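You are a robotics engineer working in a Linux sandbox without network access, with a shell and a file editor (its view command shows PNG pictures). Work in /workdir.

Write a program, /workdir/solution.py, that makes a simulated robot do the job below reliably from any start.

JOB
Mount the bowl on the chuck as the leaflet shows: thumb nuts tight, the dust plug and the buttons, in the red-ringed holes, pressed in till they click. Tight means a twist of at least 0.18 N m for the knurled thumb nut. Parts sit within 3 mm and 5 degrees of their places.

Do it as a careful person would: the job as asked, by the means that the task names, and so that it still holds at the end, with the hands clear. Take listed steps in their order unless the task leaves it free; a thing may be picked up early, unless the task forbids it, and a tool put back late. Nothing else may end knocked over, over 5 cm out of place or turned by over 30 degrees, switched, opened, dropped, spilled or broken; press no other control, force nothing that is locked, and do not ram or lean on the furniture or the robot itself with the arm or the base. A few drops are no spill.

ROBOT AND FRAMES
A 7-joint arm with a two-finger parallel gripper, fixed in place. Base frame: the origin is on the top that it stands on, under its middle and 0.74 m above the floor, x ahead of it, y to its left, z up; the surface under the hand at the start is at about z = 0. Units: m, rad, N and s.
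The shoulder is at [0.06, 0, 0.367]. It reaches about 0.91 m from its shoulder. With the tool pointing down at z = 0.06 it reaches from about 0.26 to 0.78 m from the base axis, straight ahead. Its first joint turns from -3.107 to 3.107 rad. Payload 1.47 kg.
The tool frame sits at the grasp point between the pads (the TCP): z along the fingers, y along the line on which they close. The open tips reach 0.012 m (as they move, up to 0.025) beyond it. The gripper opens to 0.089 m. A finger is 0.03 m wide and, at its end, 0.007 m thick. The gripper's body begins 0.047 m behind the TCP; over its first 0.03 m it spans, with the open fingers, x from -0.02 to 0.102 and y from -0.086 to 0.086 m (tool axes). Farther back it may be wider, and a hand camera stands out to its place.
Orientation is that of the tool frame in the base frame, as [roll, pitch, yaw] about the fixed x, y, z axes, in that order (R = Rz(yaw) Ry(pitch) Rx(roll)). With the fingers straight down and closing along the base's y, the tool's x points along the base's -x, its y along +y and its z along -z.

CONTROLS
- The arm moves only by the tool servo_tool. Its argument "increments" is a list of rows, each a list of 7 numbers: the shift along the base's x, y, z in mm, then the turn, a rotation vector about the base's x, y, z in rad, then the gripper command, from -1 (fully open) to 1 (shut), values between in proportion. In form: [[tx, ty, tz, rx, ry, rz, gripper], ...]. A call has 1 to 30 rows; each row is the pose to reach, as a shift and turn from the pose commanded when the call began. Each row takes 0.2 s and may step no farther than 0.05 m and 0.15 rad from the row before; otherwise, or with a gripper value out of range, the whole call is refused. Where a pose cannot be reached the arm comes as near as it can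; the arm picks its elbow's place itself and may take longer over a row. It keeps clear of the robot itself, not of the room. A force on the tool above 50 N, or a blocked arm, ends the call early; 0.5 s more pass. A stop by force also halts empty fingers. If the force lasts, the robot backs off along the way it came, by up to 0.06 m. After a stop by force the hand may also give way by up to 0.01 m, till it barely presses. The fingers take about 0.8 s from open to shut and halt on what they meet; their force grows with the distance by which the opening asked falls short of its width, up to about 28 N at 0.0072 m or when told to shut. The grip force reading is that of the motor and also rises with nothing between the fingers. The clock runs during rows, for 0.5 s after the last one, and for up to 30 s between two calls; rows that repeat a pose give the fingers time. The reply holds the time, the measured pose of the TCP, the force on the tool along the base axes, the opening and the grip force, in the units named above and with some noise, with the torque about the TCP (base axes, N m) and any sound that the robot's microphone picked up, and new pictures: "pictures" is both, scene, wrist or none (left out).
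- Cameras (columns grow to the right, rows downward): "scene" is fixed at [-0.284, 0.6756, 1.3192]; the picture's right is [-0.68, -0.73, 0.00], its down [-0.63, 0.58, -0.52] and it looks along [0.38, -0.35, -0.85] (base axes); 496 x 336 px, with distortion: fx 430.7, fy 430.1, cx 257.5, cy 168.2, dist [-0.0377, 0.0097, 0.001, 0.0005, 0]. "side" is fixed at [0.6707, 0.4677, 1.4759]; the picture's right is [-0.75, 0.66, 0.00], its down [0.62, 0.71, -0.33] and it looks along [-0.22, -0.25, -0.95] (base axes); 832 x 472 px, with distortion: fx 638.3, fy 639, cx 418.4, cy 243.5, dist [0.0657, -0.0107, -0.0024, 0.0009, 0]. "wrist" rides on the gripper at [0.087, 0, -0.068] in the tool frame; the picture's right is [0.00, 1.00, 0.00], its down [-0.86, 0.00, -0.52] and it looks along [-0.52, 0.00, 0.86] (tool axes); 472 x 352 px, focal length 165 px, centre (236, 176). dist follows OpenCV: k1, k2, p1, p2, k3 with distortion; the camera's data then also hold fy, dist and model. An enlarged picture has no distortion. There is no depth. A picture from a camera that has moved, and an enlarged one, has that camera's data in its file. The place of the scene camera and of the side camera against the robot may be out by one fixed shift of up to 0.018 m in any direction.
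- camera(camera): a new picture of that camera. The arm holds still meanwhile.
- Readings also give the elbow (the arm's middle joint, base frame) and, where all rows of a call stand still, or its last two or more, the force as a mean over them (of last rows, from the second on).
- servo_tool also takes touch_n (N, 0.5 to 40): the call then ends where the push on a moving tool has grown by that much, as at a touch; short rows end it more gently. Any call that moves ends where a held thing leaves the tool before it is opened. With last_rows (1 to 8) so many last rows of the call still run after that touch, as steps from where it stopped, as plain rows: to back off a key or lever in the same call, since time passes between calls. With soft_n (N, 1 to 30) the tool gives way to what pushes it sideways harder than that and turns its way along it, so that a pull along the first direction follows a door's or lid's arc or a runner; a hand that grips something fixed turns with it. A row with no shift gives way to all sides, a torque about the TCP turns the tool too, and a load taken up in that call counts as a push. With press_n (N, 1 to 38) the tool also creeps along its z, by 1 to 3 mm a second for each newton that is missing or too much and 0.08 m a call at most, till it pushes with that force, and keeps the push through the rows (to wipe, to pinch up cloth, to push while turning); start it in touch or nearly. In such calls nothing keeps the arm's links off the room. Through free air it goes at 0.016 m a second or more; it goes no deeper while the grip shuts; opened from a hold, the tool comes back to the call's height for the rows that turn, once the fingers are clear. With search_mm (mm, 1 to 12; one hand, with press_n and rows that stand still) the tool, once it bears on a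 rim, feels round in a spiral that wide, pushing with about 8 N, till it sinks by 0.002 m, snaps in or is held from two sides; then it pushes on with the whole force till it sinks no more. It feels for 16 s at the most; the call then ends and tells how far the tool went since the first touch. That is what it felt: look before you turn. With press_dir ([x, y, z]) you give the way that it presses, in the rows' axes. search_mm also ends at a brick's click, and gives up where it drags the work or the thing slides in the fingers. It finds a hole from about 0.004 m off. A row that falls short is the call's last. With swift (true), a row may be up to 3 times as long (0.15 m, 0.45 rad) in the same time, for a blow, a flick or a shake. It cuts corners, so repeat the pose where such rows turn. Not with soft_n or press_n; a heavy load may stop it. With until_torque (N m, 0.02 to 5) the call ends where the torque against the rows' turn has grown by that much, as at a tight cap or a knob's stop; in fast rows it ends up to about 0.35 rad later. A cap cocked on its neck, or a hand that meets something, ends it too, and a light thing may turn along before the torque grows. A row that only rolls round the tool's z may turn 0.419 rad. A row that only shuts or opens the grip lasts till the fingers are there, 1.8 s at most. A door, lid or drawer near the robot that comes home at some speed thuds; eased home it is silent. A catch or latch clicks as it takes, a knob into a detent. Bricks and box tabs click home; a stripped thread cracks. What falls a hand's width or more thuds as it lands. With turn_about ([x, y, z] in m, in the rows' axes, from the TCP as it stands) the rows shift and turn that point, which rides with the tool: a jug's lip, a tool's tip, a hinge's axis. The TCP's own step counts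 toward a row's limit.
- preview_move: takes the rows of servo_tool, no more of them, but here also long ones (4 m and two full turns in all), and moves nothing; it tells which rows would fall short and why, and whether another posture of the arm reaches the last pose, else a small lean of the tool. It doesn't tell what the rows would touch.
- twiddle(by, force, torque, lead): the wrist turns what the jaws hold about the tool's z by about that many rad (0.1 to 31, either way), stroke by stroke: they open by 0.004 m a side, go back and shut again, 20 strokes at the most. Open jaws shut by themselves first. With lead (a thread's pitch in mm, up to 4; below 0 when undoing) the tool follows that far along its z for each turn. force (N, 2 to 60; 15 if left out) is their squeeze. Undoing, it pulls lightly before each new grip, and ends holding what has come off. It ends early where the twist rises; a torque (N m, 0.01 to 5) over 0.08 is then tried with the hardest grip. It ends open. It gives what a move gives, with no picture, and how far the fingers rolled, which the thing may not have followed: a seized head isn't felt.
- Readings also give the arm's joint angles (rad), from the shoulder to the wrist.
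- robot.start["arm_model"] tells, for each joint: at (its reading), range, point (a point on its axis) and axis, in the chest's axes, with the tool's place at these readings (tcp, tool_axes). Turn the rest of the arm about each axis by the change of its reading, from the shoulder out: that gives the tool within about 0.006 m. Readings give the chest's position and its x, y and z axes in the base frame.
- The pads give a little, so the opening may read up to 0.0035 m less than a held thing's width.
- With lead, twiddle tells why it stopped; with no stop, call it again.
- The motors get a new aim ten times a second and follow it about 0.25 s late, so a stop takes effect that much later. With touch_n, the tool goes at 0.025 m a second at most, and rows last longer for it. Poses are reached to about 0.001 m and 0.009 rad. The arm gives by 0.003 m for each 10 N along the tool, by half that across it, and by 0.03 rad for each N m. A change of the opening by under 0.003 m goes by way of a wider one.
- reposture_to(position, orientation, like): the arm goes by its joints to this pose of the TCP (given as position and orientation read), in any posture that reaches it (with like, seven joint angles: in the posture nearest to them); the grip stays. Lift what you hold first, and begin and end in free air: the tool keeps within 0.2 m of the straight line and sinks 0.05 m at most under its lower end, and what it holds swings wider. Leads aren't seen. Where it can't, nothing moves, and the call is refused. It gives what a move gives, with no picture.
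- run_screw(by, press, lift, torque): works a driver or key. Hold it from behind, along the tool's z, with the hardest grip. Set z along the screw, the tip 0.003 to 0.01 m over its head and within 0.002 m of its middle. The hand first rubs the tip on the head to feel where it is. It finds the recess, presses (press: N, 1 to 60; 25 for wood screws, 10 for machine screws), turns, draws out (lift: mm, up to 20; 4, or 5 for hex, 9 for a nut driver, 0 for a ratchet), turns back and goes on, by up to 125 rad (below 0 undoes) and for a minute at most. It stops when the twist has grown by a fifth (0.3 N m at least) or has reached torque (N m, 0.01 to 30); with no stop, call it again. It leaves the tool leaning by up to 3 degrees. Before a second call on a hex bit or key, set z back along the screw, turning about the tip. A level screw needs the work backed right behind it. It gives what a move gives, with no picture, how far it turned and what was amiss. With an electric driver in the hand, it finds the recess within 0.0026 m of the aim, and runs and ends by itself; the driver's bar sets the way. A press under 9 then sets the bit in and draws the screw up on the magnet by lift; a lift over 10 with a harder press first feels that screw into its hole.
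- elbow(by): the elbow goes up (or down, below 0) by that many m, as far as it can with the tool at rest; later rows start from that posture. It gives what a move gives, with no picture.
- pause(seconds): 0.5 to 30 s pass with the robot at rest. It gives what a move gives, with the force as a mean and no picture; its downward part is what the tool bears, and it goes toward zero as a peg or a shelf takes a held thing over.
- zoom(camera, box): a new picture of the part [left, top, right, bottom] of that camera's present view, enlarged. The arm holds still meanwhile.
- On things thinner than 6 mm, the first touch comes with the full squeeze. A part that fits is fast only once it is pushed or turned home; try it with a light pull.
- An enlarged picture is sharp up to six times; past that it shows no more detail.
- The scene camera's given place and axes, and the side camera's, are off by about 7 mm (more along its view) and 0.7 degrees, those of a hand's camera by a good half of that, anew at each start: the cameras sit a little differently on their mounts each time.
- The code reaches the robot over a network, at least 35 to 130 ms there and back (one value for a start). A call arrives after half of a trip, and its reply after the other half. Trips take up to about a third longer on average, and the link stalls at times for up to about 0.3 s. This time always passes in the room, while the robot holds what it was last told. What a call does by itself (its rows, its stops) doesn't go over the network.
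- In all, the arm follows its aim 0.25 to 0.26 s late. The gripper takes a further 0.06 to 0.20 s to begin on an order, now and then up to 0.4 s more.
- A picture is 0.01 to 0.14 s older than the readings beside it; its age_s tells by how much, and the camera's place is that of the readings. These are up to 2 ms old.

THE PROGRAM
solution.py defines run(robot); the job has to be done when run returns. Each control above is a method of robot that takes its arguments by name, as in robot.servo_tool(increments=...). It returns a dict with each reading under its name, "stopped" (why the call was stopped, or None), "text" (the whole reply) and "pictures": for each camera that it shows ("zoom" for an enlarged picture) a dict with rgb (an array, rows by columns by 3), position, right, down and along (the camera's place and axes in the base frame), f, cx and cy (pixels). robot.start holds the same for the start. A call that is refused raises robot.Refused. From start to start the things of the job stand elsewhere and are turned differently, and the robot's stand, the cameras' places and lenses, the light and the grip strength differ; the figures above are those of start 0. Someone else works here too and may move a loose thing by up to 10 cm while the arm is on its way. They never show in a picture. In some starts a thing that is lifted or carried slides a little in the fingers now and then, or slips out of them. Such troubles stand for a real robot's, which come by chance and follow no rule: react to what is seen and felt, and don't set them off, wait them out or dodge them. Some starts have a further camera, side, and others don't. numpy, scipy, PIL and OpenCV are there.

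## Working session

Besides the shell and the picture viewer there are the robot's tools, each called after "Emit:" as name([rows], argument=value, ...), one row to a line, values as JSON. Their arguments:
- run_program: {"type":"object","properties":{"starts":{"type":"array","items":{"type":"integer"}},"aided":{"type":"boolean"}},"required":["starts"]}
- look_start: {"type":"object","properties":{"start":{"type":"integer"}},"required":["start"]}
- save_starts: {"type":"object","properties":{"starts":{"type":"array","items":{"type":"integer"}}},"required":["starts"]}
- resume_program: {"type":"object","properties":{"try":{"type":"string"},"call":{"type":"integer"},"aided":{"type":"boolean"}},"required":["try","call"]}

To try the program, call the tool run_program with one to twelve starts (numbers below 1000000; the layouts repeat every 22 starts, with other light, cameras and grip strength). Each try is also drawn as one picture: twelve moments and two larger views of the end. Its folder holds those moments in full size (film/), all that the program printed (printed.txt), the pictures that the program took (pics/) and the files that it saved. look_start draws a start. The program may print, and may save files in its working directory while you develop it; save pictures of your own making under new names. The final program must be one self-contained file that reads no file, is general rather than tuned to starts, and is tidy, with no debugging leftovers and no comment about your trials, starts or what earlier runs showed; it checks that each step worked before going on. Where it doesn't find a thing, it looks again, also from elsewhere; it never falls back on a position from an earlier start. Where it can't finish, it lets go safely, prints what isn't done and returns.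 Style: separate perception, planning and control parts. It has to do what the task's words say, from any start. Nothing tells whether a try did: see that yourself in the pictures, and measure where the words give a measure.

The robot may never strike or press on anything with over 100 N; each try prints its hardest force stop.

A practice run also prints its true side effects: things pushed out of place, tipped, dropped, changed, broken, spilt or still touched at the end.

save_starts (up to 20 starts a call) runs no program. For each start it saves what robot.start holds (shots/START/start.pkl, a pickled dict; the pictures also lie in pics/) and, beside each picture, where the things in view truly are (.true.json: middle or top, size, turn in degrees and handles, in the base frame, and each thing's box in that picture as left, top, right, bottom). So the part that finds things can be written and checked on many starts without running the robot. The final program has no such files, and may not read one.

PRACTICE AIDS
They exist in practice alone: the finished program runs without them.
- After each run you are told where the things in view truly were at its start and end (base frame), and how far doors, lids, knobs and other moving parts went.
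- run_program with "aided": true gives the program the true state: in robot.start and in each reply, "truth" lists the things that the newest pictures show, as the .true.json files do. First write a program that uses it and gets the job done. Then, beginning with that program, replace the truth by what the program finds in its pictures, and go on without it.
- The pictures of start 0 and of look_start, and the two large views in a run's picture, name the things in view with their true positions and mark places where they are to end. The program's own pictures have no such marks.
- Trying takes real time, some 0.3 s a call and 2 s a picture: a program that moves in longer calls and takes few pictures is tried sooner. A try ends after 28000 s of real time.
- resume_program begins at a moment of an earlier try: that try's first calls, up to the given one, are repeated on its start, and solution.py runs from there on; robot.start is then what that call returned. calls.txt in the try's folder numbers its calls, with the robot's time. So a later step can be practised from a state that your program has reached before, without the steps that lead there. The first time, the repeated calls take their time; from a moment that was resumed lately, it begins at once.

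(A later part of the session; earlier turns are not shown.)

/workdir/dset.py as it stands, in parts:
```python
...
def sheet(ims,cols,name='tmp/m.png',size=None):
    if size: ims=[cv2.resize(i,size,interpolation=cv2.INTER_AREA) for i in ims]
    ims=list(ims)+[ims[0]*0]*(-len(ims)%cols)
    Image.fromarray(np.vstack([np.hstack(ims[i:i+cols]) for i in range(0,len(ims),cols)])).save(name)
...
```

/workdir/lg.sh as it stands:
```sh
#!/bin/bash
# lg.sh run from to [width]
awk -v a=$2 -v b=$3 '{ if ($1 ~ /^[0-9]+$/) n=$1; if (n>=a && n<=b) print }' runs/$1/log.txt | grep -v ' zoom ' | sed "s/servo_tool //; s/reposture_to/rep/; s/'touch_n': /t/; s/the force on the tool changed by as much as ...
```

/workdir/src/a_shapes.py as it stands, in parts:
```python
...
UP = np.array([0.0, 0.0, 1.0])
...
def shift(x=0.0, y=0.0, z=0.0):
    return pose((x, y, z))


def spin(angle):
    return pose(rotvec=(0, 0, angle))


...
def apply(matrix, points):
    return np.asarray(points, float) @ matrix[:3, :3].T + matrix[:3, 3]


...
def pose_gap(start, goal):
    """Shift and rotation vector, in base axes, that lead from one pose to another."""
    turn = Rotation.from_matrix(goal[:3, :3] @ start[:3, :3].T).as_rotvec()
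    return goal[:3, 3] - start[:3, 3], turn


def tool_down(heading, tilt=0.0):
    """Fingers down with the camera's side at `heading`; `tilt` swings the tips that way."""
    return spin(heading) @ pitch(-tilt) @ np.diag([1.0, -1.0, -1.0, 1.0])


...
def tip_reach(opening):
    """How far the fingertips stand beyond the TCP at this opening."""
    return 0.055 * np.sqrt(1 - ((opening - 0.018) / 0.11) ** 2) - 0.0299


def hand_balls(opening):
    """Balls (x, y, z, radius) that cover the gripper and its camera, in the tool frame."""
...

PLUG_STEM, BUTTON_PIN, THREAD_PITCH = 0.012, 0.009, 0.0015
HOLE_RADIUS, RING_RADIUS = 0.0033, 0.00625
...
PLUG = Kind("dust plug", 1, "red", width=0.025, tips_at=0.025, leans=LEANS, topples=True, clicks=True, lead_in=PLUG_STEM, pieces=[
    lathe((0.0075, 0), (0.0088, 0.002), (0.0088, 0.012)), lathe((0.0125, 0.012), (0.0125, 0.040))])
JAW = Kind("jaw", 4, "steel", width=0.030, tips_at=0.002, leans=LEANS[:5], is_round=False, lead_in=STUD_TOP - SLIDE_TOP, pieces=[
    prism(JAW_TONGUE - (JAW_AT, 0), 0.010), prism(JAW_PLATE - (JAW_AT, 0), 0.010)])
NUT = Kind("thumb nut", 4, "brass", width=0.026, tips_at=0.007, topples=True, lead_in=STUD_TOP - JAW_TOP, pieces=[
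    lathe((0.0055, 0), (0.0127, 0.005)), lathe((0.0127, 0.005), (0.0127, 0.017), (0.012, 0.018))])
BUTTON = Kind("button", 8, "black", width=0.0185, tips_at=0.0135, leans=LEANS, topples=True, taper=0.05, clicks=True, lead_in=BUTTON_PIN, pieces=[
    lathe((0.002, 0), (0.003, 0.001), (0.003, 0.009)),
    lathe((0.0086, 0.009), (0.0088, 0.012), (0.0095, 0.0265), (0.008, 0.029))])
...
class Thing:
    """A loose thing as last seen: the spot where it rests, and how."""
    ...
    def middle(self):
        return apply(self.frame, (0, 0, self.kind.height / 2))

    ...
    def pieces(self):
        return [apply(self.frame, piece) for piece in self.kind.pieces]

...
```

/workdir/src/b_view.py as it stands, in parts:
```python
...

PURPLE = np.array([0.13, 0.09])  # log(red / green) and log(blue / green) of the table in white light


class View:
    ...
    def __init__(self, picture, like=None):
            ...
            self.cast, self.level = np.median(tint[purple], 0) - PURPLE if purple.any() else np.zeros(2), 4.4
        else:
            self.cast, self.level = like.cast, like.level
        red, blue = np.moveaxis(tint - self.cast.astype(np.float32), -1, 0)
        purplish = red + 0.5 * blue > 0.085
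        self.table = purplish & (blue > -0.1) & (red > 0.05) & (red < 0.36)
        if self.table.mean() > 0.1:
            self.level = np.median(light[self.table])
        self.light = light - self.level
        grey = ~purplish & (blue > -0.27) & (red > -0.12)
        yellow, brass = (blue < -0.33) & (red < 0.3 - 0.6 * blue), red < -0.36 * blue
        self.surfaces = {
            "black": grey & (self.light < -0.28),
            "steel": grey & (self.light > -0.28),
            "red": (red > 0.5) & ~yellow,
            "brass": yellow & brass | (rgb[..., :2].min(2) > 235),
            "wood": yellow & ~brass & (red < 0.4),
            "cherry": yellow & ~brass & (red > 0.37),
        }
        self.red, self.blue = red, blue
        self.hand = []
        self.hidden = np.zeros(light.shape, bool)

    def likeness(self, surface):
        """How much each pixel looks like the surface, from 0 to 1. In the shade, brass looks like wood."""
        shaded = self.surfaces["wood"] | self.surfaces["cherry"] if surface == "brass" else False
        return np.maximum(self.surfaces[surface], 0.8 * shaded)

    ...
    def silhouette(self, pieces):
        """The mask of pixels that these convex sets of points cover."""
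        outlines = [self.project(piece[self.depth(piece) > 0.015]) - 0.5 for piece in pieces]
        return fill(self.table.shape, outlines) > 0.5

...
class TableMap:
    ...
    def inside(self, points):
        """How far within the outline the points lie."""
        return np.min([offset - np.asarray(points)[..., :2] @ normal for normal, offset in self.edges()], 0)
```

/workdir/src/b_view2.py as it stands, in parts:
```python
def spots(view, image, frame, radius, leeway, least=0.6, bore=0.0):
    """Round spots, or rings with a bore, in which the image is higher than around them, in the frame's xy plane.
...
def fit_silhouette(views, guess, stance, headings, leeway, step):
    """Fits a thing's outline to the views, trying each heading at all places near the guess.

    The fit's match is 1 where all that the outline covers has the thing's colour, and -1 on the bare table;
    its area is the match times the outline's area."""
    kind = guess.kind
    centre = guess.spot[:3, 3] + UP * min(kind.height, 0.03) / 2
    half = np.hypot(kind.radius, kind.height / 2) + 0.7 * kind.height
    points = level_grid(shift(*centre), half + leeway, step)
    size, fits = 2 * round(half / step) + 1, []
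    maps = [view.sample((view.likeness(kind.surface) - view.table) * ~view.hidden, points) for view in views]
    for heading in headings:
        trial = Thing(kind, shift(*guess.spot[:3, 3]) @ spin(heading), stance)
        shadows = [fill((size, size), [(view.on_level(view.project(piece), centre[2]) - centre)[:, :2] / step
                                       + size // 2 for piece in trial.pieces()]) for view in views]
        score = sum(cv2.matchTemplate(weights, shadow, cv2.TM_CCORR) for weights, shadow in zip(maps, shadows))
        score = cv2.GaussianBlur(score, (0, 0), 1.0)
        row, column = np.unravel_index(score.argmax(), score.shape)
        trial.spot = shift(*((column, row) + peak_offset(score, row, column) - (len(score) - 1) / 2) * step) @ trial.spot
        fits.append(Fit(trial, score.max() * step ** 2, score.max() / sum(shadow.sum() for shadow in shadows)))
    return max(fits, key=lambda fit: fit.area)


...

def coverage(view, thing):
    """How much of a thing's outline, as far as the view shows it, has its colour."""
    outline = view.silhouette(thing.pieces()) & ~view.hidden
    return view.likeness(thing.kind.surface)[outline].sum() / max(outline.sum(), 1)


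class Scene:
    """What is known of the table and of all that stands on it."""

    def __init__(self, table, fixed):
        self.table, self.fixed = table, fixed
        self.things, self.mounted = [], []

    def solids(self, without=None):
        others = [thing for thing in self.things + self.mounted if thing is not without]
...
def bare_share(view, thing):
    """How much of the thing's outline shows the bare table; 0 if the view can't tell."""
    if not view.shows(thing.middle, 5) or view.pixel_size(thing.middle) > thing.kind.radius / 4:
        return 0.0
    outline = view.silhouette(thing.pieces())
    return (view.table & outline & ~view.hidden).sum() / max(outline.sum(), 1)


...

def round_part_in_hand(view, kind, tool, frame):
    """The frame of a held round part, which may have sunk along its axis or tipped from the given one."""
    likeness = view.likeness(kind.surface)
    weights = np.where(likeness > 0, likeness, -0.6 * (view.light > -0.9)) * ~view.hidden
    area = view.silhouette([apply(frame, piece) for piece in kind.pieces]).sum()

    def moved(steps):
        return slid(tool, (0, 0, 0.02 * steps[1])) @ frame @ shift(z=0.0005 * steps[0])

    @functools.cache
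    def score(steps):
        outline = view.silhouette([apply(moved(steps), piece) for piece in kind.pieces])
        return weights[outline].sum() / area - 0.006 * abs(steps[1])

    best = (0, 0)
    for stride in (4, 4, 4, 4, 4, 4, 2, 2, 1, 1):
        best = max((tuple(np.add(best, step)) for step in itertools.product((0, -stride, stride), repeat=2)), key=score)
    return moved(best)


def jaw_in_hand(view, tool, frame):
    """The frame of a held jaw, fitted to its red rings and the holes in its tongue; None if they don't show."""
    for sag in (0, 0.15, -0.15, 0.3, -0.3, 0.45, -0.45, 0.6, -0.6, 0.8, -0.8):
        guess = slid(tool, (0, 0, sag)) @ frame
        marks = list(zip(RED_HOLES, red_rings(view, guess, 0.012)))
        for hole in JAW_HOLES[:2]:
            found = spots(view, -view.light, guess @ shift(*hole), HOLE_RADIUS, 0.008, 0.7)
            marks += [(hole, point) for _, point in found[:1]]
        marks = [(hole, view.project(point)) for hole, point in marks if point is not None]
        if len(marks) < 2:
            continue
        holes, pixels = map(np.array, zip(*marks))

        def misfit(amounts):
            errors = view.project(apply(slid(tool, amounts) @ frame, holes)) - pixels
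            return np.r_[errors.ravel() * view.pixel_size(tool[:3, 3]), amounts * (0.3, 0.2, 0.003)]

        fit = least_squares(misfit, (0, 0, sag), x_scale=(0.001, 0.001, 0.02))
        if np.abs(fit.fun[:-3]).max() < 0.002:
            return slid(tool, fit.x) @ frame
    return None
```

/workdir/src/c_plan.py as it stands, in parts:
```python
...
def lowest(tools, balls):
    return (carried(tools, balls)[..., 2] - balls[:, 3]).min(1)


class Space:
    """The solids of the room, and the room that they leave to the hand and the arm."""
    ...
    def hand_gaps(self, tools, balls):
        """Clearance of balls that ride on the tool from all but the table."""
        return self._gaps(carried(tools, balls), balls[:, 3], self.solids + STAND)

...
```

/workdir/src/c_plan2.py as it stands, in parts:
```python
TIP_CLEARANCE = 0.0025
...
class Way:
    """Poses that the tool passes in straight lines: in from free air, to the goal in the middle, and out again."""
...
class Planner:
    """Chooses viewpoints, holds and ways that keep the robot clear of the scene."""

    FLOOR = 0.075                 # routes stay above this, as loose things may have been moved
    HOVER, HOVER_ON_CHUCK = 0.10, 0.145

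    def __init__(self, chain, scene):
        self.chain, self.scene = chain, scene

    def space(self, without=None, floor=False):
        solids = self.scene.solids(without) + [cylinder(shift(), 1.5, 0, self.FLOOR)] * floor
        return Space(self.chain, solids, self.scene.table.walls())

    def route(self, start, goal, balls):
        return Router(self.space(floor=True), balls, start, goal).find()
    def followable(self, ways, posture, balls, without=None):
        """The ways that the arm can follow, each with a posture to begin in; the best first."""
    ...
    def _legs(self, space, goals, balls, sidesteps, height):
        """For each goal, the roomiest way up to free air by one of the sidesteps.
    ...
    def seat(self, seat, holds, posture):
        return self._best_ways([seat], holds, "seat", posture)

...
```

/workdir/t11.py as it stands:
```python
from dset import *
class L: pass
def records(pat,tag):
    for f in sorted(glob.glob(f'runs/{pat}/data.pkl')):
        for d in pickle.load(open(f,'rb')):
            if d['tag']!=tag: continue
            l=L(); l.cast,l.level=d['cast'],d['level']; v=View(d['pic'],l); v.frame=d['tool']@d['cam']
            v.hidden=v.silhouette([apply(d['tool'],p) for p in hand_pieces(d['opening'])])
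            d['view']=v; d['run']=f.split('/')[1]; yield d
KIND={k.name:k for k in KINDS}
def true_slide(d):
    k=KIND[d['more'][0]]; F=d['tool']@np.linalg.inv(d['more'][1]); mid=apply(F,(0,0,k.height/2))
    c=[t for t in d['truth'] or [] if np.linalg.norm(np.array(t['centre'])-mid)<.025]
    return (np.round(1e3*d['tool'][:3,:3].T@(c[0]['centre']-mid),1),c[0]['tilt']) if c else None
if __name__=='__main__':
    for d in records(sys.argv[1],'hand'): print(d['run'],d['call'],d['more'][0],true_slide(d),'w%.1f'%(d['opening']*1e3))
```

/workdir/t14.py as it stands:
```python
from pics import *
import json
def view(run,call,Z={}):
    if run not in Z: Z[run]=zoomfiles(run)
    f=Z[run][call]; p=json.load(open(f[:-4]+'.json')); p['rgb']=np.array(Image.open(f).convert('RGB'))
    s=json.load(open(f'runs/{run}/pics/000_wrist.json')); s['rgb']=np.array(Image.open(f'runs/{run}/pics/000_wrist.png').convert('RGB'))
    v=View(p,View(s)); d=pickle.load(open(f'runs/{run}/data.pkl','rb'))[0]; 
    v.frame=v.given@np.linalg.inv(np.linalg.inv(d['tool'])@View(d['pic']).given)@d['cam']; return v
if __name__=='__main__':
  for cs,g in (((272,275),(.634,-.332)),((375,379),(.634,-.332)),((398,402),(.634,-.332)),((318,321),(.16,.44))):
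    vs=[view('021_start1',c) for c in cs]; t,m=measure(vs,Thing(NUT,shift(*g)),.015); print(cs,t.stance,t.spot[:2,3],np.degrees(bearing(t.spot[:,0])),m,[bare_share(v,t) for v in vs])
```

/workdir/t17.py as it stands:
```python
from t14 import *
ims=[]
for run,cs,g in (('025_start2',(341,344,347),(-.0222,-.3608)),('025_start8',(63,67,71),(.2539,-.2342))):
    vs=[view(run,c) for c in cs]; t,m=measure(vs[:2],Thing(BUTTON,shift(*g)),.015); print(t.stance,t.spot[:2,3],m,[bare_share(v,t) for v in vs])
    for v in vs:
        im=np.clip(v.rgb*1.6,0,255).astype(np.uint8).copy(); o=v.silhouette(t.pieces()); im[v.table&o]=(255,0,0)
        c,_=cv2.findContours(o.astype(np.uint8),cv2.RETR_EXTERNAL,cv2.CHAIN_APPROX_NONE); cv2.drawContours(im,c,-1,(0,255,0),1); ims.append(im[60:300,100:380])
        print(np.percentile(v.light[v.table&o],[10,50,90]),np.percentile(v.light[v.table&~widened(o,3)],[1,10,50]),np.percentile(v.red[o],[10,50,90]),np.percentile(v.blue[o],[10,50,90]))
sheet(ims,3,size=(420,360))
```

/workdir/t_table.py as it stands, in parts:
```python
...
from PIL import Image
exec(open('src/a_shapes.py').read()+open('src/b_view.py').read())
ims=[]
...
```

```bash
cd /workdir && cat > t12.py <<'E'
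from t11 import *
ims=[]; E=collections.defaultdict(list)
for d in records(sys.argv[1],'hand'):
    k=KIND[d['more'][0]]; v=d['view']; T=d['tool']; F=T@np.linalg.inv(d['more'][1]); t=time.time()
    if len(sys.argv)>2 and k.name not in sys.argv[2]: continue
    G=jaw_in_hand(v,T,F) if k is JAW else round_part_in_hand(v,k,T,F)
    c=(0,0,k.height/2); tr=true_slide(d)
    if tr is None or G is None: print(d['run'],d['call'],k.name,'none',tr is None); continue
    fit=1e3*T[:3,:3].T@(apply(G,c)-apply(F,c)); err=fit-tr[0]; ang=np.degrees((T[:3,:3].T@pose_gap(F,G)[1])[1]); tilt=np.degrees(np.arccos(np.clip(G[2,2],-1,1)))
    E[k.name].append(np.r_[err,tr[0]])
    if np.abs(err[[0,2]]).max()<float(sys.argv[3] if len(sys.argv)>3 else 1.8): continue
    print(d['run'][4:],d['call'],k.name,'true',tr,'fit',np.round(fit,1),'%.1f tilt %.0f'%(ang,tilt))
    im=np.clip(v.rgb*1.4,0,255).astype(np.uint8)
    for m,col in ((v.silhouette([apply(G,p) for p in k.pieces]),(0,255,0)),(v.hidden,(0,0,255)),(v.surfaces[k.surface],(255,0,255))): cv2.drawContours(im,cv2.findContours(m.astype(np.uint8),1,1)[0],-1,col,1)
    cv2.putText(im,d['run'][9:]+' '+str(d['call']),(5,22),0,.7,(0,255,0),2); ims.append(im)
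for k,e in E.items(): e=np.array(e); print(k,len(e),'err mean',e.mean(0)[:3].round(1),'sd',e.std(0)[:3].round(1),'true mean',e.mean(0)[3:].round(1),'sd',e.std(0)[3:].round(1))
if ims: sheet(ims[:16],4,size=(378,282))
E
python t12.py '025*' | cut -c1-200
```

```text
025_start2 393 button none True
025_start2 499 button none True
start2 525 button true (array([ 0.3, -0.2,  0.3]), 1) fit [ 1.  -0.   2.8] 0.0 tilt 0
start3 314 button true (array([ 0.3, -0.8, -0.1]), 1) fit [-1.2  0.  -3.3] -0.0 tilt 0
start3 447 button true (array([ 1. , -0. , -0.6]), 1) fit [-0.5  0.  -2.5] 0.0 tilt 0
025_start4 376 button none True
start4 431 button true (array([ 0.6,  0.9, -2. ]), 0) fit [ 2.7  0.  -4.8] -0.0 tilt 0
025_start4 465 button none True
start4 514 button true (array([-0.1, -0.4,  0.4]), 1) fit [-1.1  0.  -5.4] -0.0 tilt 0
start4 562 bowl true (array([ 0. , -0.2, -0. ]), 0) fit [-0. -0.  2.] -0.0 tilt 0
start5 278 button true (array([-0.4,  0.9,  0.2]), 1) fit [ 2.3 -0.  -0.9] 0.0 tilt 0
start5 280 button true (array([-2.4,  1.5,  0.3]), 1) fit [ 0. -0.  0.] -0.0 tilt 0
start5 307 button true (array([0.1, 0.7, 0.4]), 1) fit [-0.6  0.  -2.9] 0.0 tilt 0
start5 414 button true (array([-0.4,  0.6, -0.5]), 1) fit [ 1.4  0.  -0.4] 0.0 tilt 0
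start5 416 button true (array([-2.2,  0.7,  0.4]), 1) fit [-0.  0.  0.] 0.0 tilt 0
start5 444 button true (array([ 0.1,  0.2, -1.8]), 1) fit [ 0. -0.  0.] -0.0 tilt 0
025_start5 469 button none True
025_start5 495 button none True
025_start5 497 button none True
025_start5 499 button none True
025_start5 501 button none True
start5 529 button true (array([-0.4,  0.3, -0.2]), 1) fit [1.6 0.  4.2] 0.0 tilt 0
start7 144 dust plug true (array([-0.9, -0.7, -0.1]), 0) fit [-2.9 -0.   0.8] -0.0 tilt 0
start7 146 dust plug true (array([ 2.4, -0.5, -1.8]), 0) fit [ 0.  0. -0.] 0.0 tilt 0
start7 195 dust plug true (array([ 0. , -0.2,  3.5]), 2) fit [0.1 0.  0.5] 0.0 tilt 0
start7 325 thumb nut true (array([-0.2, -0.7,  0.1]), 1) fit [  0.2   0.  -11. ] -2.3 tilt 2
start7 402 button true (array([ 0.6, -0.1,  0.2]), 0) fit [-1.   0.  -4.9] 0.0 tilt 0
start7 404 button true (array([0.6, 0.5, 3. ]), 0) fit [-0.8  0.  -3.9] 0.0 tilt 0
start7 406 button true (array([0.3, 0.7, 0.8]), 0) fit [-1.   0.  -4.9] -0.0 tilt 0
start7 408 button true (array([0.7, 0.7, 3. ]), 0) fit [-0.8  0.  -3.9] -0.0 tilt 0
025_start7 478 button none True
025_start7 504 button none True
025_start7 580 button none True
start7 609 button true (array([ 0.4,  0.8, -0.5]), 2) fit [ 1.9 -0.   5.2] -0.0 tilt 0
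start8 278 button true (array([-0.4,  0. ,  0.1]), 0) fit [-0.7  0.  -1.9] -0.0 tilt 0
start8 280 button true (array([1. , 0.5, 2.7]), 0) fit [-0. -0. -0.] 0.0 tilt 0
025_start8 386 button none True
025_start8 414 button none True
025_start8 416 button none True
025_start8 440 button none True
dust plug 13 err mean [-0.4  0.2  0.7] sd [1.1 0.4 1.2] true mean [ 0.1 -0.2 -0.1] sd [0.9 0.4 1.4]
jaw 31 err mean [-0.5 -0.1  0.3] sd [0.4 0.6 0.7] true mean [0.2 0.1 0.1] sd [0.5 0.6 0.8]
thumb nut 12 err mean [-0.1  0.1 -1. ] sd [0.2 0.6 3.1] true mean [ 0.1 -0.1  1.4] sd [0.2 0.6 3.2]
button 53 err mean [ 0.  -0.1 -0.6] sd [1.1 0.5 2.3] true mean [-0.   0.1  0.1] sd [0.8 0.5 0.9]
bowl 5 err mean [-0.2  0.   1.2] sd [0.4 0.3 0.6] true mean [ 0.2 -0.  -1.4] sd [0.4 0.3 1.8]
```

View /workdir/tmp/m.png

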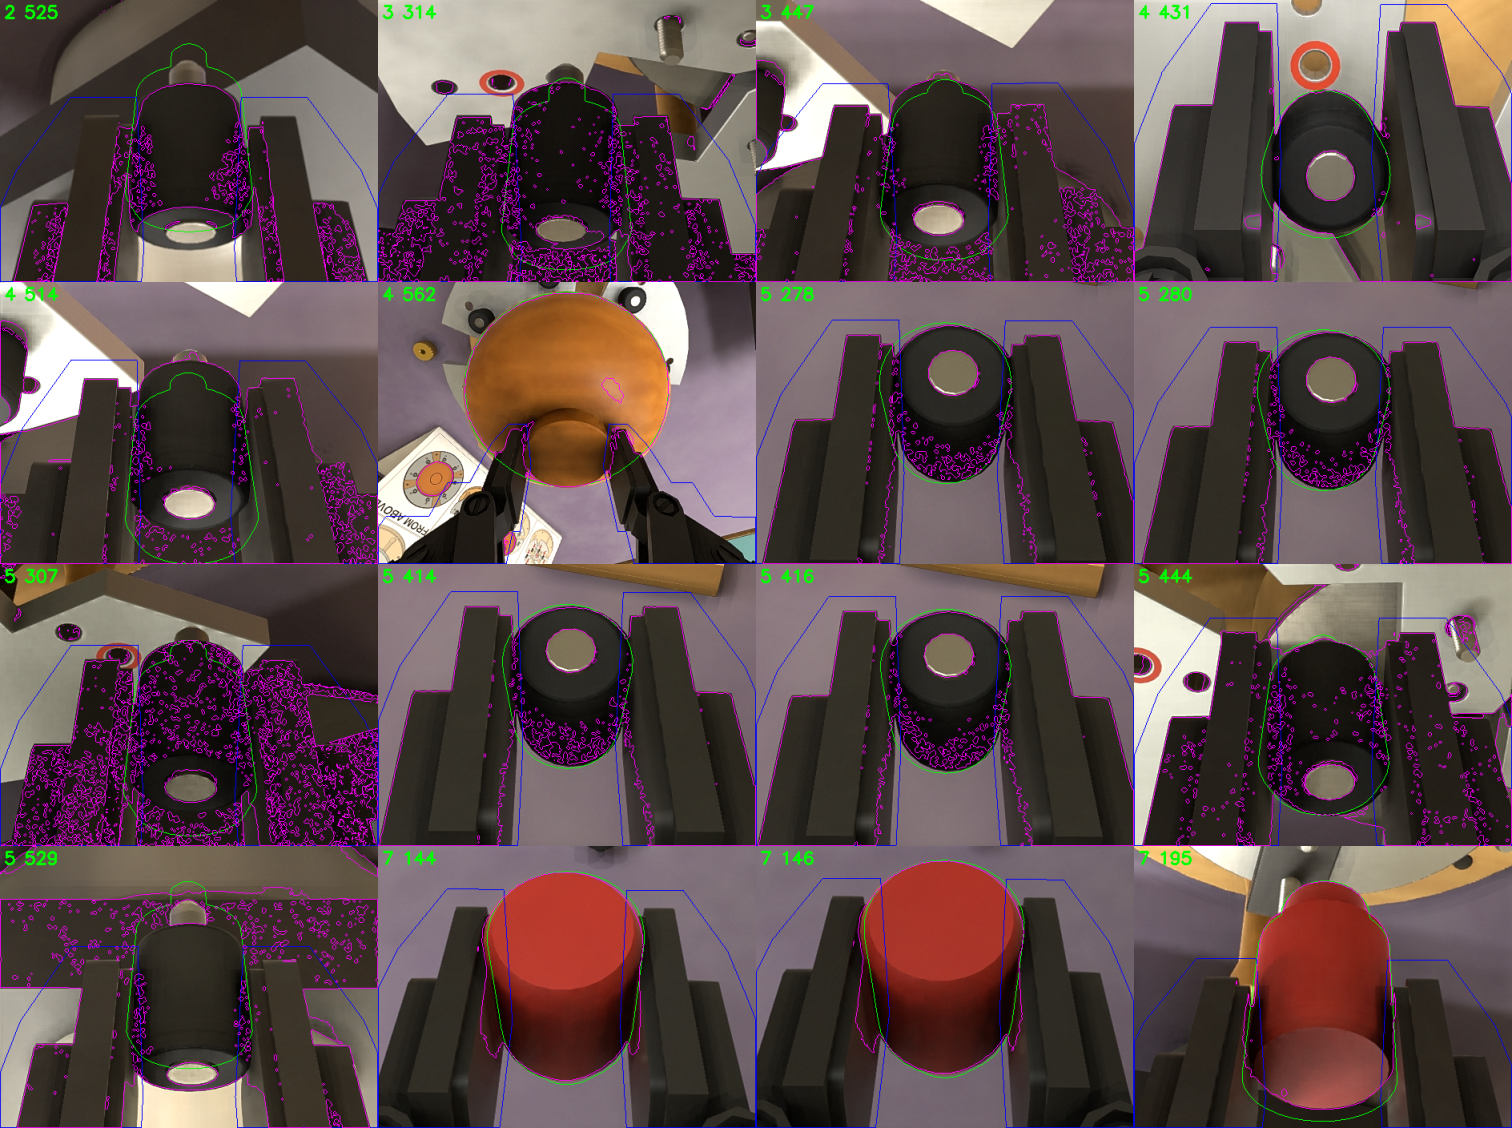

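```bash
cd /workdir && for r in runs/025*; do echo $r; grep -A12 -E 'setback: the (fingers did|.* not in the)' $r/log.txt | grep -E '^(!!|==)' | cut -c1-110; grep -c 'top excess' $r/log.txt; done; grep -A14 -E '^290 ' runs/025_start8/log.txt | grep -E '^(!!|==)'; ./lg.sh 025_start3 270 280 220; grep -h -E 'twiddle' runs/025_start[358]/log.txt | cut -c1-260 | sed 's/-> .* M/M/'
```

```text
runs/025_start2
!! setback: the fingers did not close on the dust plug as they should dust plug upright [ 0.3853 -0.2715]
== inspect dust plug upright [ 0.4758 -0.2771]
== take dust plug lying [ 0.4827 -0.2773]
!! setback: the jaw is not in the fingers jaw upright [0.2116 0.271 ]
== inspect jaw upright [0.211  0.2704]
== take jaw upright [0.2113 0.2702]
1
runs/025_start3
!! setback: the fingers did not close on the button as they should button upright [ 0.1235 -0.2065]
== inspect button upright [ 0.0793 -0.2159]
== take button upright [ 0.0799 -0.2159]
2
runs/025_start4
2
runs/025_start5
!! setback: the fingers did not close on the button as they should button upright [ 0.5003 -0.0777]
== inspect button upright [ 0.4538 -0.1074]
== take button lying [ 0.4518 -0.109 ]
2
runs/025_start7
!! setback: the fingers did not close on the dust plug as they should dust plug upright [-0.0207 -0.4392]
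== inspect dust plug upright [-0.0306 -0.5303]
!! setback: the button is not in the fingers button upright [ 0.3515 -0.2671]
== inspect button upright [ 0.3337 -0.2684]
== take button lying [ 0.3308 -0.2685]
1
runs/025_start8
2
!! setback: the button is not where it was button upright [ 0.0931 -0.1907]
== inspect button upright [ 0.1062 -0.192 ]
== take button upright [ 0.1048 -0.1919]
271 615s (9,[0.0,0.0,-43.5],1.0,{t4}) -> [0.4118,0.1034,0.1416] F [-0.2,0.0,-0.6] w 18.4 g28  
272 617s (18,[0.0,0.0,-17.0],1.0,{t3}) -> [0.4122,0.104,0.134] F [1.3,-0.1,0.1] w 18.4 g28 row 10: the force on the tool changed by as much as was asked; t 
273 621s (5,[0.0,0.0,0.0],1.0,{'press_n': 12,'search_mm': 4}) -> [0.4123,0.1041,0.1276] F [-1.76,-0.03,7.33] w 18.4 g28 row 5: it sank and bears again,or is held from two sides; the c {'the tool went since the first touc
   insert button True calls 3 off [-0.   0.1  0.2]
274 622s (1,[0.0,0.0,0.0],0.22) -> [0.4122,0.1041,0.1275] F [-0.03,0.0,-0.03] w 34.2 g0  
275 624s (4,[0.0,0.0,25.0],0.22) -> [0.4128,0.1028,0.1522] F [0.6,0.1,0.5] w 34.2 g0  
276 624s (1,[0.0,0.0,20.2],0.22) -> [0.4109,0.1035,0.1732] F [-0.2,0.6,-0.1] w 34.2 g0  
277 626s (1,[0.0,0.0,0.0],-1.0) -> [0.4117,0.1035,0.1734] F [0.11,0.02,0.12] w 88.5 g0  
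   coverage 0.99
== mount button
== inspect button upright [ 0.1169 -0.2128]
279 628s rep [-0.65 -0.08  0.06  2.75  0.01  0.47 -2.01] -> [0.3344,-0.1841,0.1472] F [-0.9,-0.3,-0.6] w 88.5 g0  
280 630s rep [-1.46 -0.1  -0.    2.88 -0.    0.36 -2.72] -> [0.0914,-0.29,0.1241] F [0.1,-0.1,0.7] w 88.5 g0  
202 389s twiddle {'by': 31, 'lead': 1.5, 'torque': 0.25} M [0.02, -0.05, -0.01] w 38.5 g0  {'fingers rolled': 17.977, 'strokes': 7}
203 448s twiddle {'by': 31, 'lead': 1.5, 'torque': 0.25} M [0.02, 0.01, -0.02] w 38.5 g0  {'fingers rolled': 15.533, 'strokes': 6}
204 527s twiddle {'by': 31, 'lead': 0.1, 'torque': 0.25} M [0.01, -0.01, -0.02] w 38.5 g0 the twist at the wrist rose to the torque asked for {'fingers rolled': 7.383, 'strokes': 9}
236 437s twiddle {'by': 31, 'lead': 1.5, 'torque': 0.25} M [0.03, 0.01, 0.04] w 38.7 g0  {'fingers rolled': 17.977, 'strokes': 7}
237 496s twiddle {'by': 31, 'lead': 1.5, 'torque': 0.25} M [-0.01, 0.02, -0.04] w 38.7 g0  {'fingers rolled': 15.708, 'strokes': 6}
238 530s twiddle {'by': 31, 'lead': 0.1, 'torque': 0.25} M [0.0, 0.03, -0.02] w 38.7 g0 the twist at the wrist rose to the torque asked for {'fingers rolled': 4.189, 'strokes': 4}
236 440s twiddle {'by': 31, 'lead': 1.5, 'torque': 0.25} M [-0.03, 0.0, -0.01] w 38.8 g0  {'fingers rolled': 17.802, 'strokes': 7}
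237 499s twiddle {'by': 31, 'lead': 1.5, 'torque': 0.25} M [0.0, 0.0, -0.01] w 38.8 g0  {'fingers rolled': 15.708, 'strokes': 6}
238 533s twiddle {'by': 31, 'lead': 0.1, 'torque': 0.25} M [0.0, -0.02, 0.0] w 38.8 g0 the twist at the wrist rose to the torque asked for {'fingers rolled': 4.538, 'strokes': 4}
```

```bash
cd /workdir && python - <<'E'
p='src/b_view.py'; s=open(p).read()
s=s.replace('''        self.light = light - self.level
        grey = ~purplish & (blue > -0.27) & (red > -0.12)
''','''        self.light = light - self.level
        self.lit_table = self.table & (self.light > -0.8)
        grey = ~purplish & (blue > -0.27) & (red > -0.12)
''')
open(p,'w').write(s)
p='src/b_view2.py'; s=open(p).read()
s=s.replace("(view.likeness(kind.surface) - view.table) * ~view.hidden","(view.likeness(kind.surface) - view.lit_table) * ~view.hidden")
s=s.replace("return (view.table & outline & ~view.hidden).sum()","return (view.lit_table & outline & ~view.hidden).sum()")
open(p,'w').write(s)
E
cat t4.py; python t17.py | grep -E '^(ly|inv|up)'; cat > t18.py <<'E'
from t11 import *
ims=[]; R=collections.defaultdict(list)
for d in records(sys.argv[1],'seat'):
    k=KIND[d['more'][0]]; v=d['view']; F=d['more'][1]; seat=Thing(k,F)
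    top=F@shift(z=k.height)
    if k is BUTTON: f=spots(v,v.light,top,0.0037,0.005,0.3)
    elif k is NUT: f=spots(v,v.likeness('brass'),top,0.0125,0.005,0.3,bore=.004)
    elif k is PLUG: f=spots(v,v.red,top,0.0125,0.005,0.3)
    else: f=[]
    fit=fit_silhouette([v],seat,'upright',[0],0.008,k.radius/40)
    tr=[np.array(t['centre']) for t in d['truth'] if np.linalg.norm(np.array(t['centre'])-seat.middle)<.01]
    R[k.name].append('%s|%.2f %.1f (%s)'%('%.2f %.1f'%(f[0][0],1e3*np.linalg.norm(f[0][1]-top[:3,3])) if f else '-',fit.match,1e3*np.linalg.norm(fit.thing.middle-seat.middle), '%.1f'%(1e3*np.linalg.norm((tr[0]-seat.middle)[:2])) if tr else ''))
    if d['run'].endswith('4'): ims.append(v.rgb)
for k in R: print(k,'; '.join(R[k]))
sheet(ims[:12],4,size=(378,282))
E
python t18.py '025*'
```

```text
from dset import *
NM={'bowl jaw':JAW,'knurled thumb nut':NUT,'red dust plug':PLUG,'rubber button':BUTTON,'upturned cherry bowl':BOWL}
rng=np.random.default_rng(0); ims=[]
for s in sorted(SETS):
    D=full(s); groups={}
    for t,v,T,w in D['P']: groups.setdefault(id(t) if 0 else (t['name'],*t['centre']),[t,[]])[1].append(v)
    rows=[]
    for t,vs in groups.values():
        k=NM[t['name']]; g=Thing(k,shift(*(np.array(t['centre'][:2])+rng.normal(0,.004,2))))
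        t0=time.time(); th,m=measure(vs,g,.015); dt=time.time()-t0
        one=[measure([v],g,.015) for v in vs]
        rows.append((k,t,th,m,dt,one))
        if t['tilt'] or m<.7 or th.stance!='upright':
            for v in vs:
                im=v.rgb.copy(); c,_=cv2.findContours(v.silhouette(th.pieces()).astype(np.uint8),0,1); cv2.drawContours(im,c,-1,(255,255,0),1)
                im=cv2.getRectSubPix(im,(200,200),tuple(map(float,v.project(th.middle)))); cv2.putText(im,'%d %s %d'%(s,th.stance,t['tilt']),(2,12),0,.45,(255,255,0)); ims.append(im)
    off=np.zeros(2)
    print('start',s,'off',off*1e3)
    for k,t,th,m,dt,one in rows:
        e=(th.middle[:2]-t['centre'][:2]-off)*1e3
        print('   %-9s tilt %3d %-8s m %.2f e %5.1f %5.1f'%(k.name,t['tilt'],th.stance,m,*e),'yaw %.1f'%np.degrees(wrap(bearing(th.spot[:,0])-np.radians(t['yaw']+90))) if k is JAW else '','|',[(a.stance[:3],round(float(b),2),round(1e3*np.linalg.norm(a.middle[:2]-th.middle[:2]),1)) for a,b in one],'%.1fs'%dt)
sheet(ims,8)
lying [-0.0234 -0.3619] 0.7501537 [np.float64(0.050328677074774036), np.float64(0.06605855524496101), np.float64(0.047839302233381786)]
inverted [ 0.2531 -0.235 ] 0.59989625 [np.float64(0.06541598694942903), np.float64(0.08043217286914765), np.float64(0.07368259803921569)]
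dust plug -|0.93 0.9 (0.1); 0.81 3.8|0.95 0.1 (0.1); 0.82 4.5|0.92 0.3 (0.1); 0.78 4.6|0.93 2.1 (0.0); -|0.92 1.0 (0.1); 0.79 4.3|0.95 0.6 (0.3)
thumb nut 0.79 3.0|0.96 0.2 (0.1); 0.74 2.4|0.97 0.6 (0.0); -|0.58 3.3 (0.1); 0.72 2.8|0.97 1.0 (0.1); -|0.51 5.3 (0.1); 0.70 3.7|0.98 0.2 (0.4)
button 0.98 0.4|0.83 0.7 (0.5); 0.93 0.3|0.89 0.6 (); 0.94 1.3|0.89 1.7 (1.3); 0.95 3.4|0.86 3.1 (1.9); 0.96 1.1|0.88 1.2 (0.3); 0.93 0.5|0.47 4.4 (); 0.96 1.1|0.53 2.0 (1.0); 0.95 0.6|0.85 0.4 (0.4); 0.94 0.2|0.99 5.1 (0.7); 0.92 2.4|0.88 1.6 (1.6); 0.94 2.1|0.96 1.3 (0.5); 0.90 3.9|0.54 2.6 (2.4); 0.93 4.4|0.74 2.1 (2.6); 0.98 0.9|0.81 0.7 (1.7); 0.95 4.3|0.86 3.6 (2.1); 0.97 0.6|0.85 0.8 (0.4); 0.96 0.6|0.85 0.5 (0.4); 0.95 1.5|0.85 0.8 (); 0.94 1.5|0.88 1.5 (1.2); 0.93 2.0|0.45 1.7 (); 0.92 0.6|0.70 0.5 (0.4); 0.96 2.6|0.81 3.2 (2.3); 0.95 1.5|0.83 0.9 (1.2); 0.96 0.6|0.58 1.6 (0.6); 0.92 0.9|0.82 1.5 (0.9); 0.94 2.3|0.86 1.7 (1.7); 0.95 2.1|0.85 2.6 (2.0); 0.85 1.6|0.86 0.3 (); 0.98 1.5|0.50 2.6 (); 0.92 1.3|0.82 1.4 (1.3); 0.97 0.9|0.55 0.2 (0.5); 0.94 0.1|0.87 0.4 (0.4); 0.96 1.9|0.84 1.5 (); 0.92 4.1|0.86 4.3 (2.7); 0.89 1.7|0.87 0.8 (0.8); 0.93 3.8|0.90 2.8 (); 0.88 2.0|0.62 1.3 (0.3); 0.92 2.2|0.57 1.3 (2.0); 0.97 0.8|0.81 0.7 (0.3); 0.92 0.5|0.85 0.6 (0.4); 0.93 2.3|0.88 2.0 (1.8); 0.93 2.9|0.89 2.6 (1.6); 0.94 1.6|0.96 0.6 (); 0.96 1.9|0.85 2.2 (); 0.95 2.9|0.85 2.6 (1.8)
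bowl -|0.96 2.7 (2.6); -|0.94 0.4 (0.7); -|0.96 0.6 (1.1)
```

View /workdir/tmp/m.png

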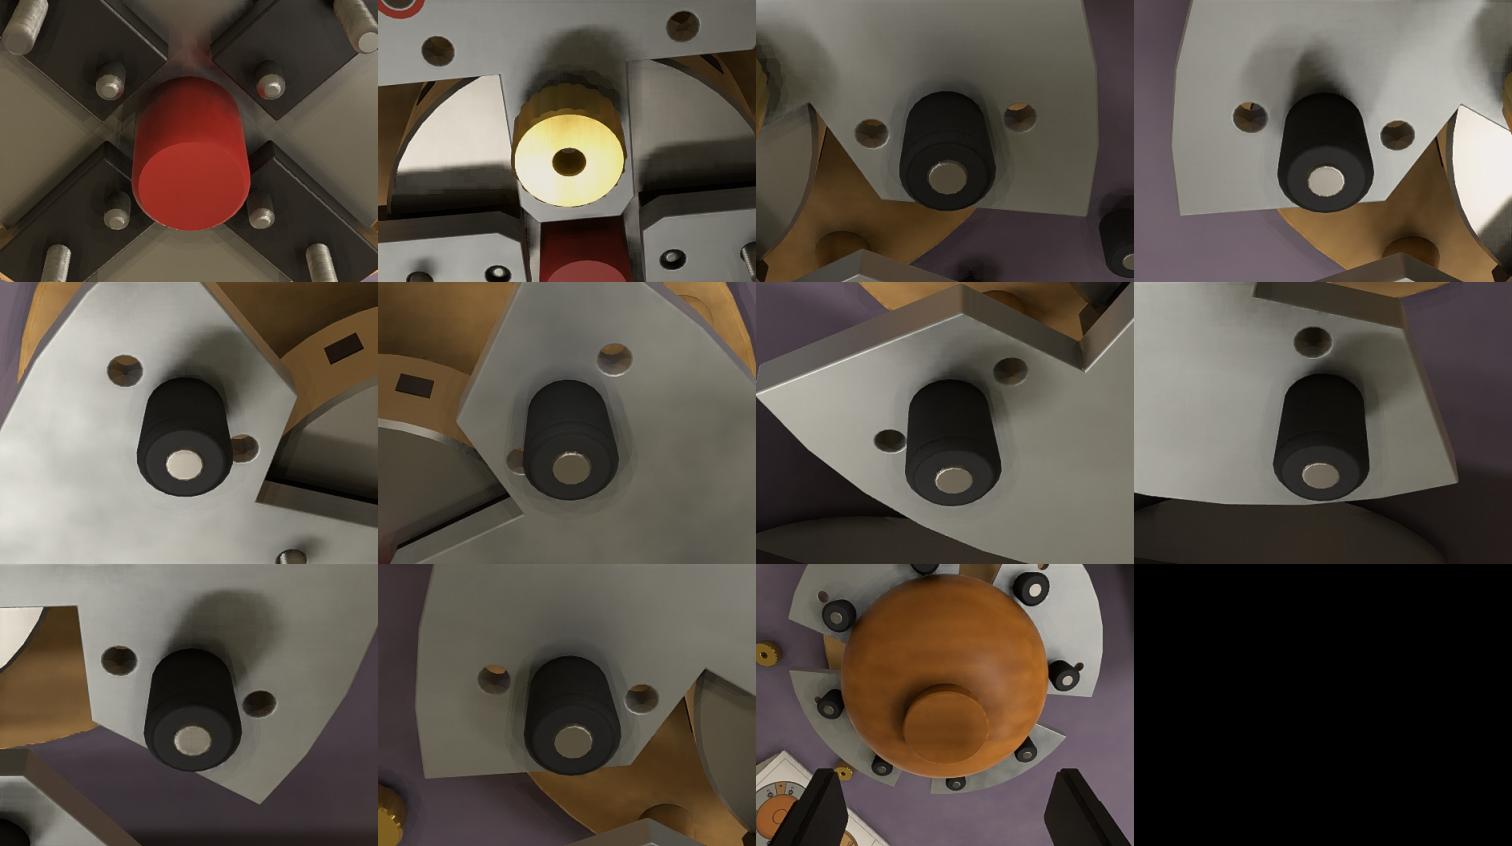

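```bash
cd /workdir && cat > t19.py <<'E'
from t11 import *
ims=[]
for tag in ('seat','hand'):
  for d in records('025*',tag):
    if d['more'][0]!='thumb nut': continue
    v=d['view']; F=d['more'][1] if tag=='seat' else d['tool']@np.linalg.inv(d['more'][1]); o=v.silhouette(Thing(NUT,F).pieces())&~v.hidden
    bad=o&(v.likeness('brass')==0)
    if bad.sum()/o.sum()>.2:
        print(d['run'],d['call'],'%.2f'%(bad.sum()/o.sum()),'red',np.percentile(v.red[bad],[10,50,90]).round(2),'blue',np.percentile(v.blue[bad],[10,50,90]).round(2),'light',np.percentile(v.light[bad],[10,50,90]).round(2),'rgb',np.median(v.rgb[bad],0),v.cast.round(2))
        im=v.rgb.copy(); ims.append(im.copy()); im[bad]=(0,0,255); ims.append(im)
sheet(ims[:12],4,size=(378,282))
E
python t19.py
```

```text
025_start4 268 0.41 red [0.   0.01 0.02] blue [-0.29 -0.18 -0.06] light [0.86 0.91 0.95] rgb [233. 229. 191.] [0.01 0.  ]
025_start7 369 0.53 red [0.   0.01 0.01] blue [-0.23 -0.02 -0.01] light [0.95 1.05 1.05] rgb [224. 225. 223.] [-0.01  0.01]
```

View /workdir/tmp/m.png

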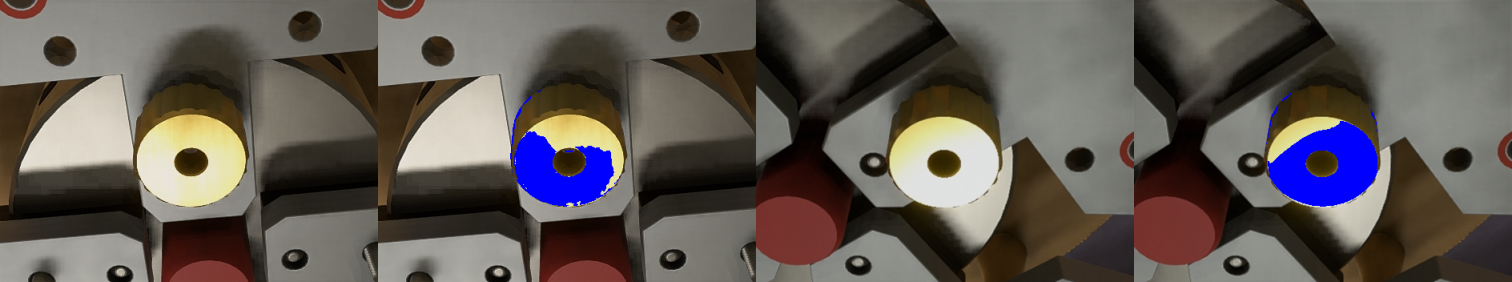

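```bash
cd /workdir && cp -r src tmp/src_025 && python - <<'E'
p='src/b_view.py'; s=open(p).read()
s=s.replace("(rgb[..., :2].min(2) > 235)","(rgb[..., :2].min(2) > GLARE)")
s=s.replace('''of the table in white light
''','''of the table in white light
GLARE = 212                      # pixel value from which on a colour is washed out
''',1)
open(p,'w').write(s)

p='src/b_view2.py'; s=open(p).read()
a=s.index('def round_part_in_hand'); b=s.index('def jaw_in_hand')
s=s[:a]+s[b:]
a=s.index('def coverage'); b=s.index('class Scene')
s=s[:a]+'''def shows_mounted(view, seat):
    """Whether the view shows a round part on its seat. A button is known by the steel cap in its top."""
    if seat.kind is BUTTON:
        return bool(spots(view, view.light, seat.frame @ shift(z=BUTTON.height), BUTTON_CAP, 0.005, 0.7))
    fit = fit_silhouette([view], seat, "upright", [0], 0.008, seat.kind.radius / 40)
    return fit.match > 0.7 and np.linalg.norm(fit.thing.middle - seat.middle) < 0.004


'''+s[b:]
open(p,'w').write(s)

p='src/a_shapes.py'; s=open(p).read()
s=s.replace("PLUG_STEM, BUTTON_PIN, THREAD_PITCH = 0.012, 0.009, 0.0015","PLUG_STEM, BUTTON_PIN, BUTTON_CAP, THREAD_PITCH = 0.012, 0.009, 0.0037, 0.0015")
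open(p,'w').write(s)

p='src/c_plan2.py'; s=open(p).read()
s+='''
    def shoves(self, thing, posture):
        """Ways to push a hemmed-in part toward more room with the shut fingertips."""
        space, balls, points = self.space(thing), hand_balls(0), np.vstack(thing.pieces())
        part = np.c_[points[::3], np.zeros(len(points[::3]))]
        ways = []
        for heading in np.radians(np.arange(0, 360, 15)):
            course = shift(*thing.middle[:2]) @ spin(heading)
            stroke = self.SHOVE * course[:3, 0]
            room = space.hand_gaps(np.array([shift(*share * stroke) for share in np.linspace(0, 1, 6)]), part)
            if room.min() < min(room[0], 0.001) - 0.001 or self.scene.table.inside(thing.middle + stroke) < 0.04:
                continue
            behind = apply(np.linalg.inv(course), points)[:, 0].min() - 0.013
            for aside, side, tilt in itertools.product((0, -0.007, 0.007, -0.013, 0.013), (-1, 1), (0, 0.3, 0.6, 0.9)):
                tool = tool_down(side * np.pi / 2, tilt)
                tips = apply(tool, (0, 0, tip_reach(0)))
                start = course @ shift(behind, aside - tips[1], TIP_CLEARANCE - lowest(tool[None], balls)[0]) @ tool
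                cost = 100 * (Space.FAR - room[-1]) + 40 * abs(aside) + 0.5 * tilt
                ways.append(Way(np.array([start, shift(*stroke + 0.005 * course[:3, 0]) @ start]), cost, opening=0.0))
        strokes = np.array([np.linspace(*way.poses, 6) for way in ways]).reshape(-1, 4, 4)
        ways = [way for way, gaps in zip(ways, space.hand_gaps(strokes, balls).reshape(-1, 6)) if gaps.min() > 0.0015]
        if not ways:
            return []
        ends = np.array([way.poses for way in ways]).reshape(-1, 4, 4)
        legs, _, tightest, costs = self._legs(space, ends, balls, [0.04 * UP, -0.06 * ends[:, :3, 2]], self.HOVER)
        return self.followable([
            replace(way, poses=np.concatenate([inward[::-1], away]), cost=way.cost + 0.3 * cost.sum())
            for way, (inward, away), gaps, cost in zip(
                ways, legs.reshape(-1, 2, 3, 4, 4), tightest.reshape(-1, 2), costs.reshape(-1, 2))
            if gaps.min() > 0.001], posture, balls, thing)
'''
s=s.replace('''    HOVER, HOVER_ON_CHUCK = 0.10, 0.145
''','''    HOVER, HOVER_ON_CHUCK = 0.10, 0.145
    SHOVE = 0.035
''')
open(p,'w').write(s)
E
cat t7.py | head -50
```

```text
from dset import *
import json
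NM={'bowl jaw':JAW,'knurled thumb nut':NUT,'red dust plug':PLUG,'rubber button':BUTTON,'upturned cherry bowl':BOWL,'peg board':PEG_BOARD}
def desc(w):
    g=w.poses[len(w.poses)//2]; return 'ends %s cost %.1f tilt %.2f open %.0f side %.0f/%.0f q %s'%(w.hold.ends,w.cost,np.arccos(min(1,-g[2,2]))*np.sign(g[2,0]),(w.opening-w.hold.width)*1e3,1e3*np.linalg.norm(w.poses[1]-g),1e3*np.linalg.norm(w.poses[3]-g),np.round(w.posture,1))
def scene_of(s):
    D=full(s); sc=Scene(D['tm'],chuck_solids(D['C'])+leaflet_solids(find_leaflet(D['S'],D['tm'])))
    for v in D['S']+D['V']: sc.note(v)
    groups={}
    for t,v,T,w in D['P']: groups.setdefault((t['name'],*t['centre']),[t,[]])[1].append(v)
    for t,vs in groups.values():
        th,m=measure(vs,Thing(NM[t['name']],shift(*t['centre'][:2])),.015)
        sc.things=[u for u in sc.things if not(u.kind is th.kind and np.linalg.norm(u.spot[:2,3]-th.spot[:2,3])<.025)]+[th]
    return D,sc
if __name__=='__main__':
  for s in map(int,sys.argv[1:]):
    D,sc=scene_of(s); ch=Chain(D['start']); pl=Planner(ch,sc); q=np.array([0,0,0,2,0,1.1,0])
    print('start',s,[len(sc.loose(k)) for k in KINDS],D['C'][:2,3])
    for seat in seats_on(D['C']):
        L=sc.loose(seat.kind)
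        if not L: print('  none',seat.kind.name); sc.mounted.append(seat); continue
        th=L[0]; t0=time.time()
        for n in range(4):
            w=pl.take(th,seat,q)
            if not w: print('  NO WAY',th.kind.name,th.stance,th.spot[:2,3]); break
            w=w[0]; sc.things.remove(th); odd=w.hold.ends!='seated' or w.cost>3
            if odd: print('  ',th.kind.name,th.stance,th.spot[:2,3],desc(w))
            if w.hold.ends=='seated':
                p=pl.seat(seat,[w.hold],q)
                if odd or not p: print('      seat',desc(p[0]) if p else None)
                break
            p=pl.put_down(th,w.hold,q)
            if not p: print('  NO PUT'); break
            th=p[0].thing; sc.things.append(th); print('      put',th.spot[:2,3],desc(p[0]))
        if th in sc.things: sc.things.remove(th)
        sc.mounted.append(seat)
    print('  last dt %.1f'%(time.time()-t0))
```

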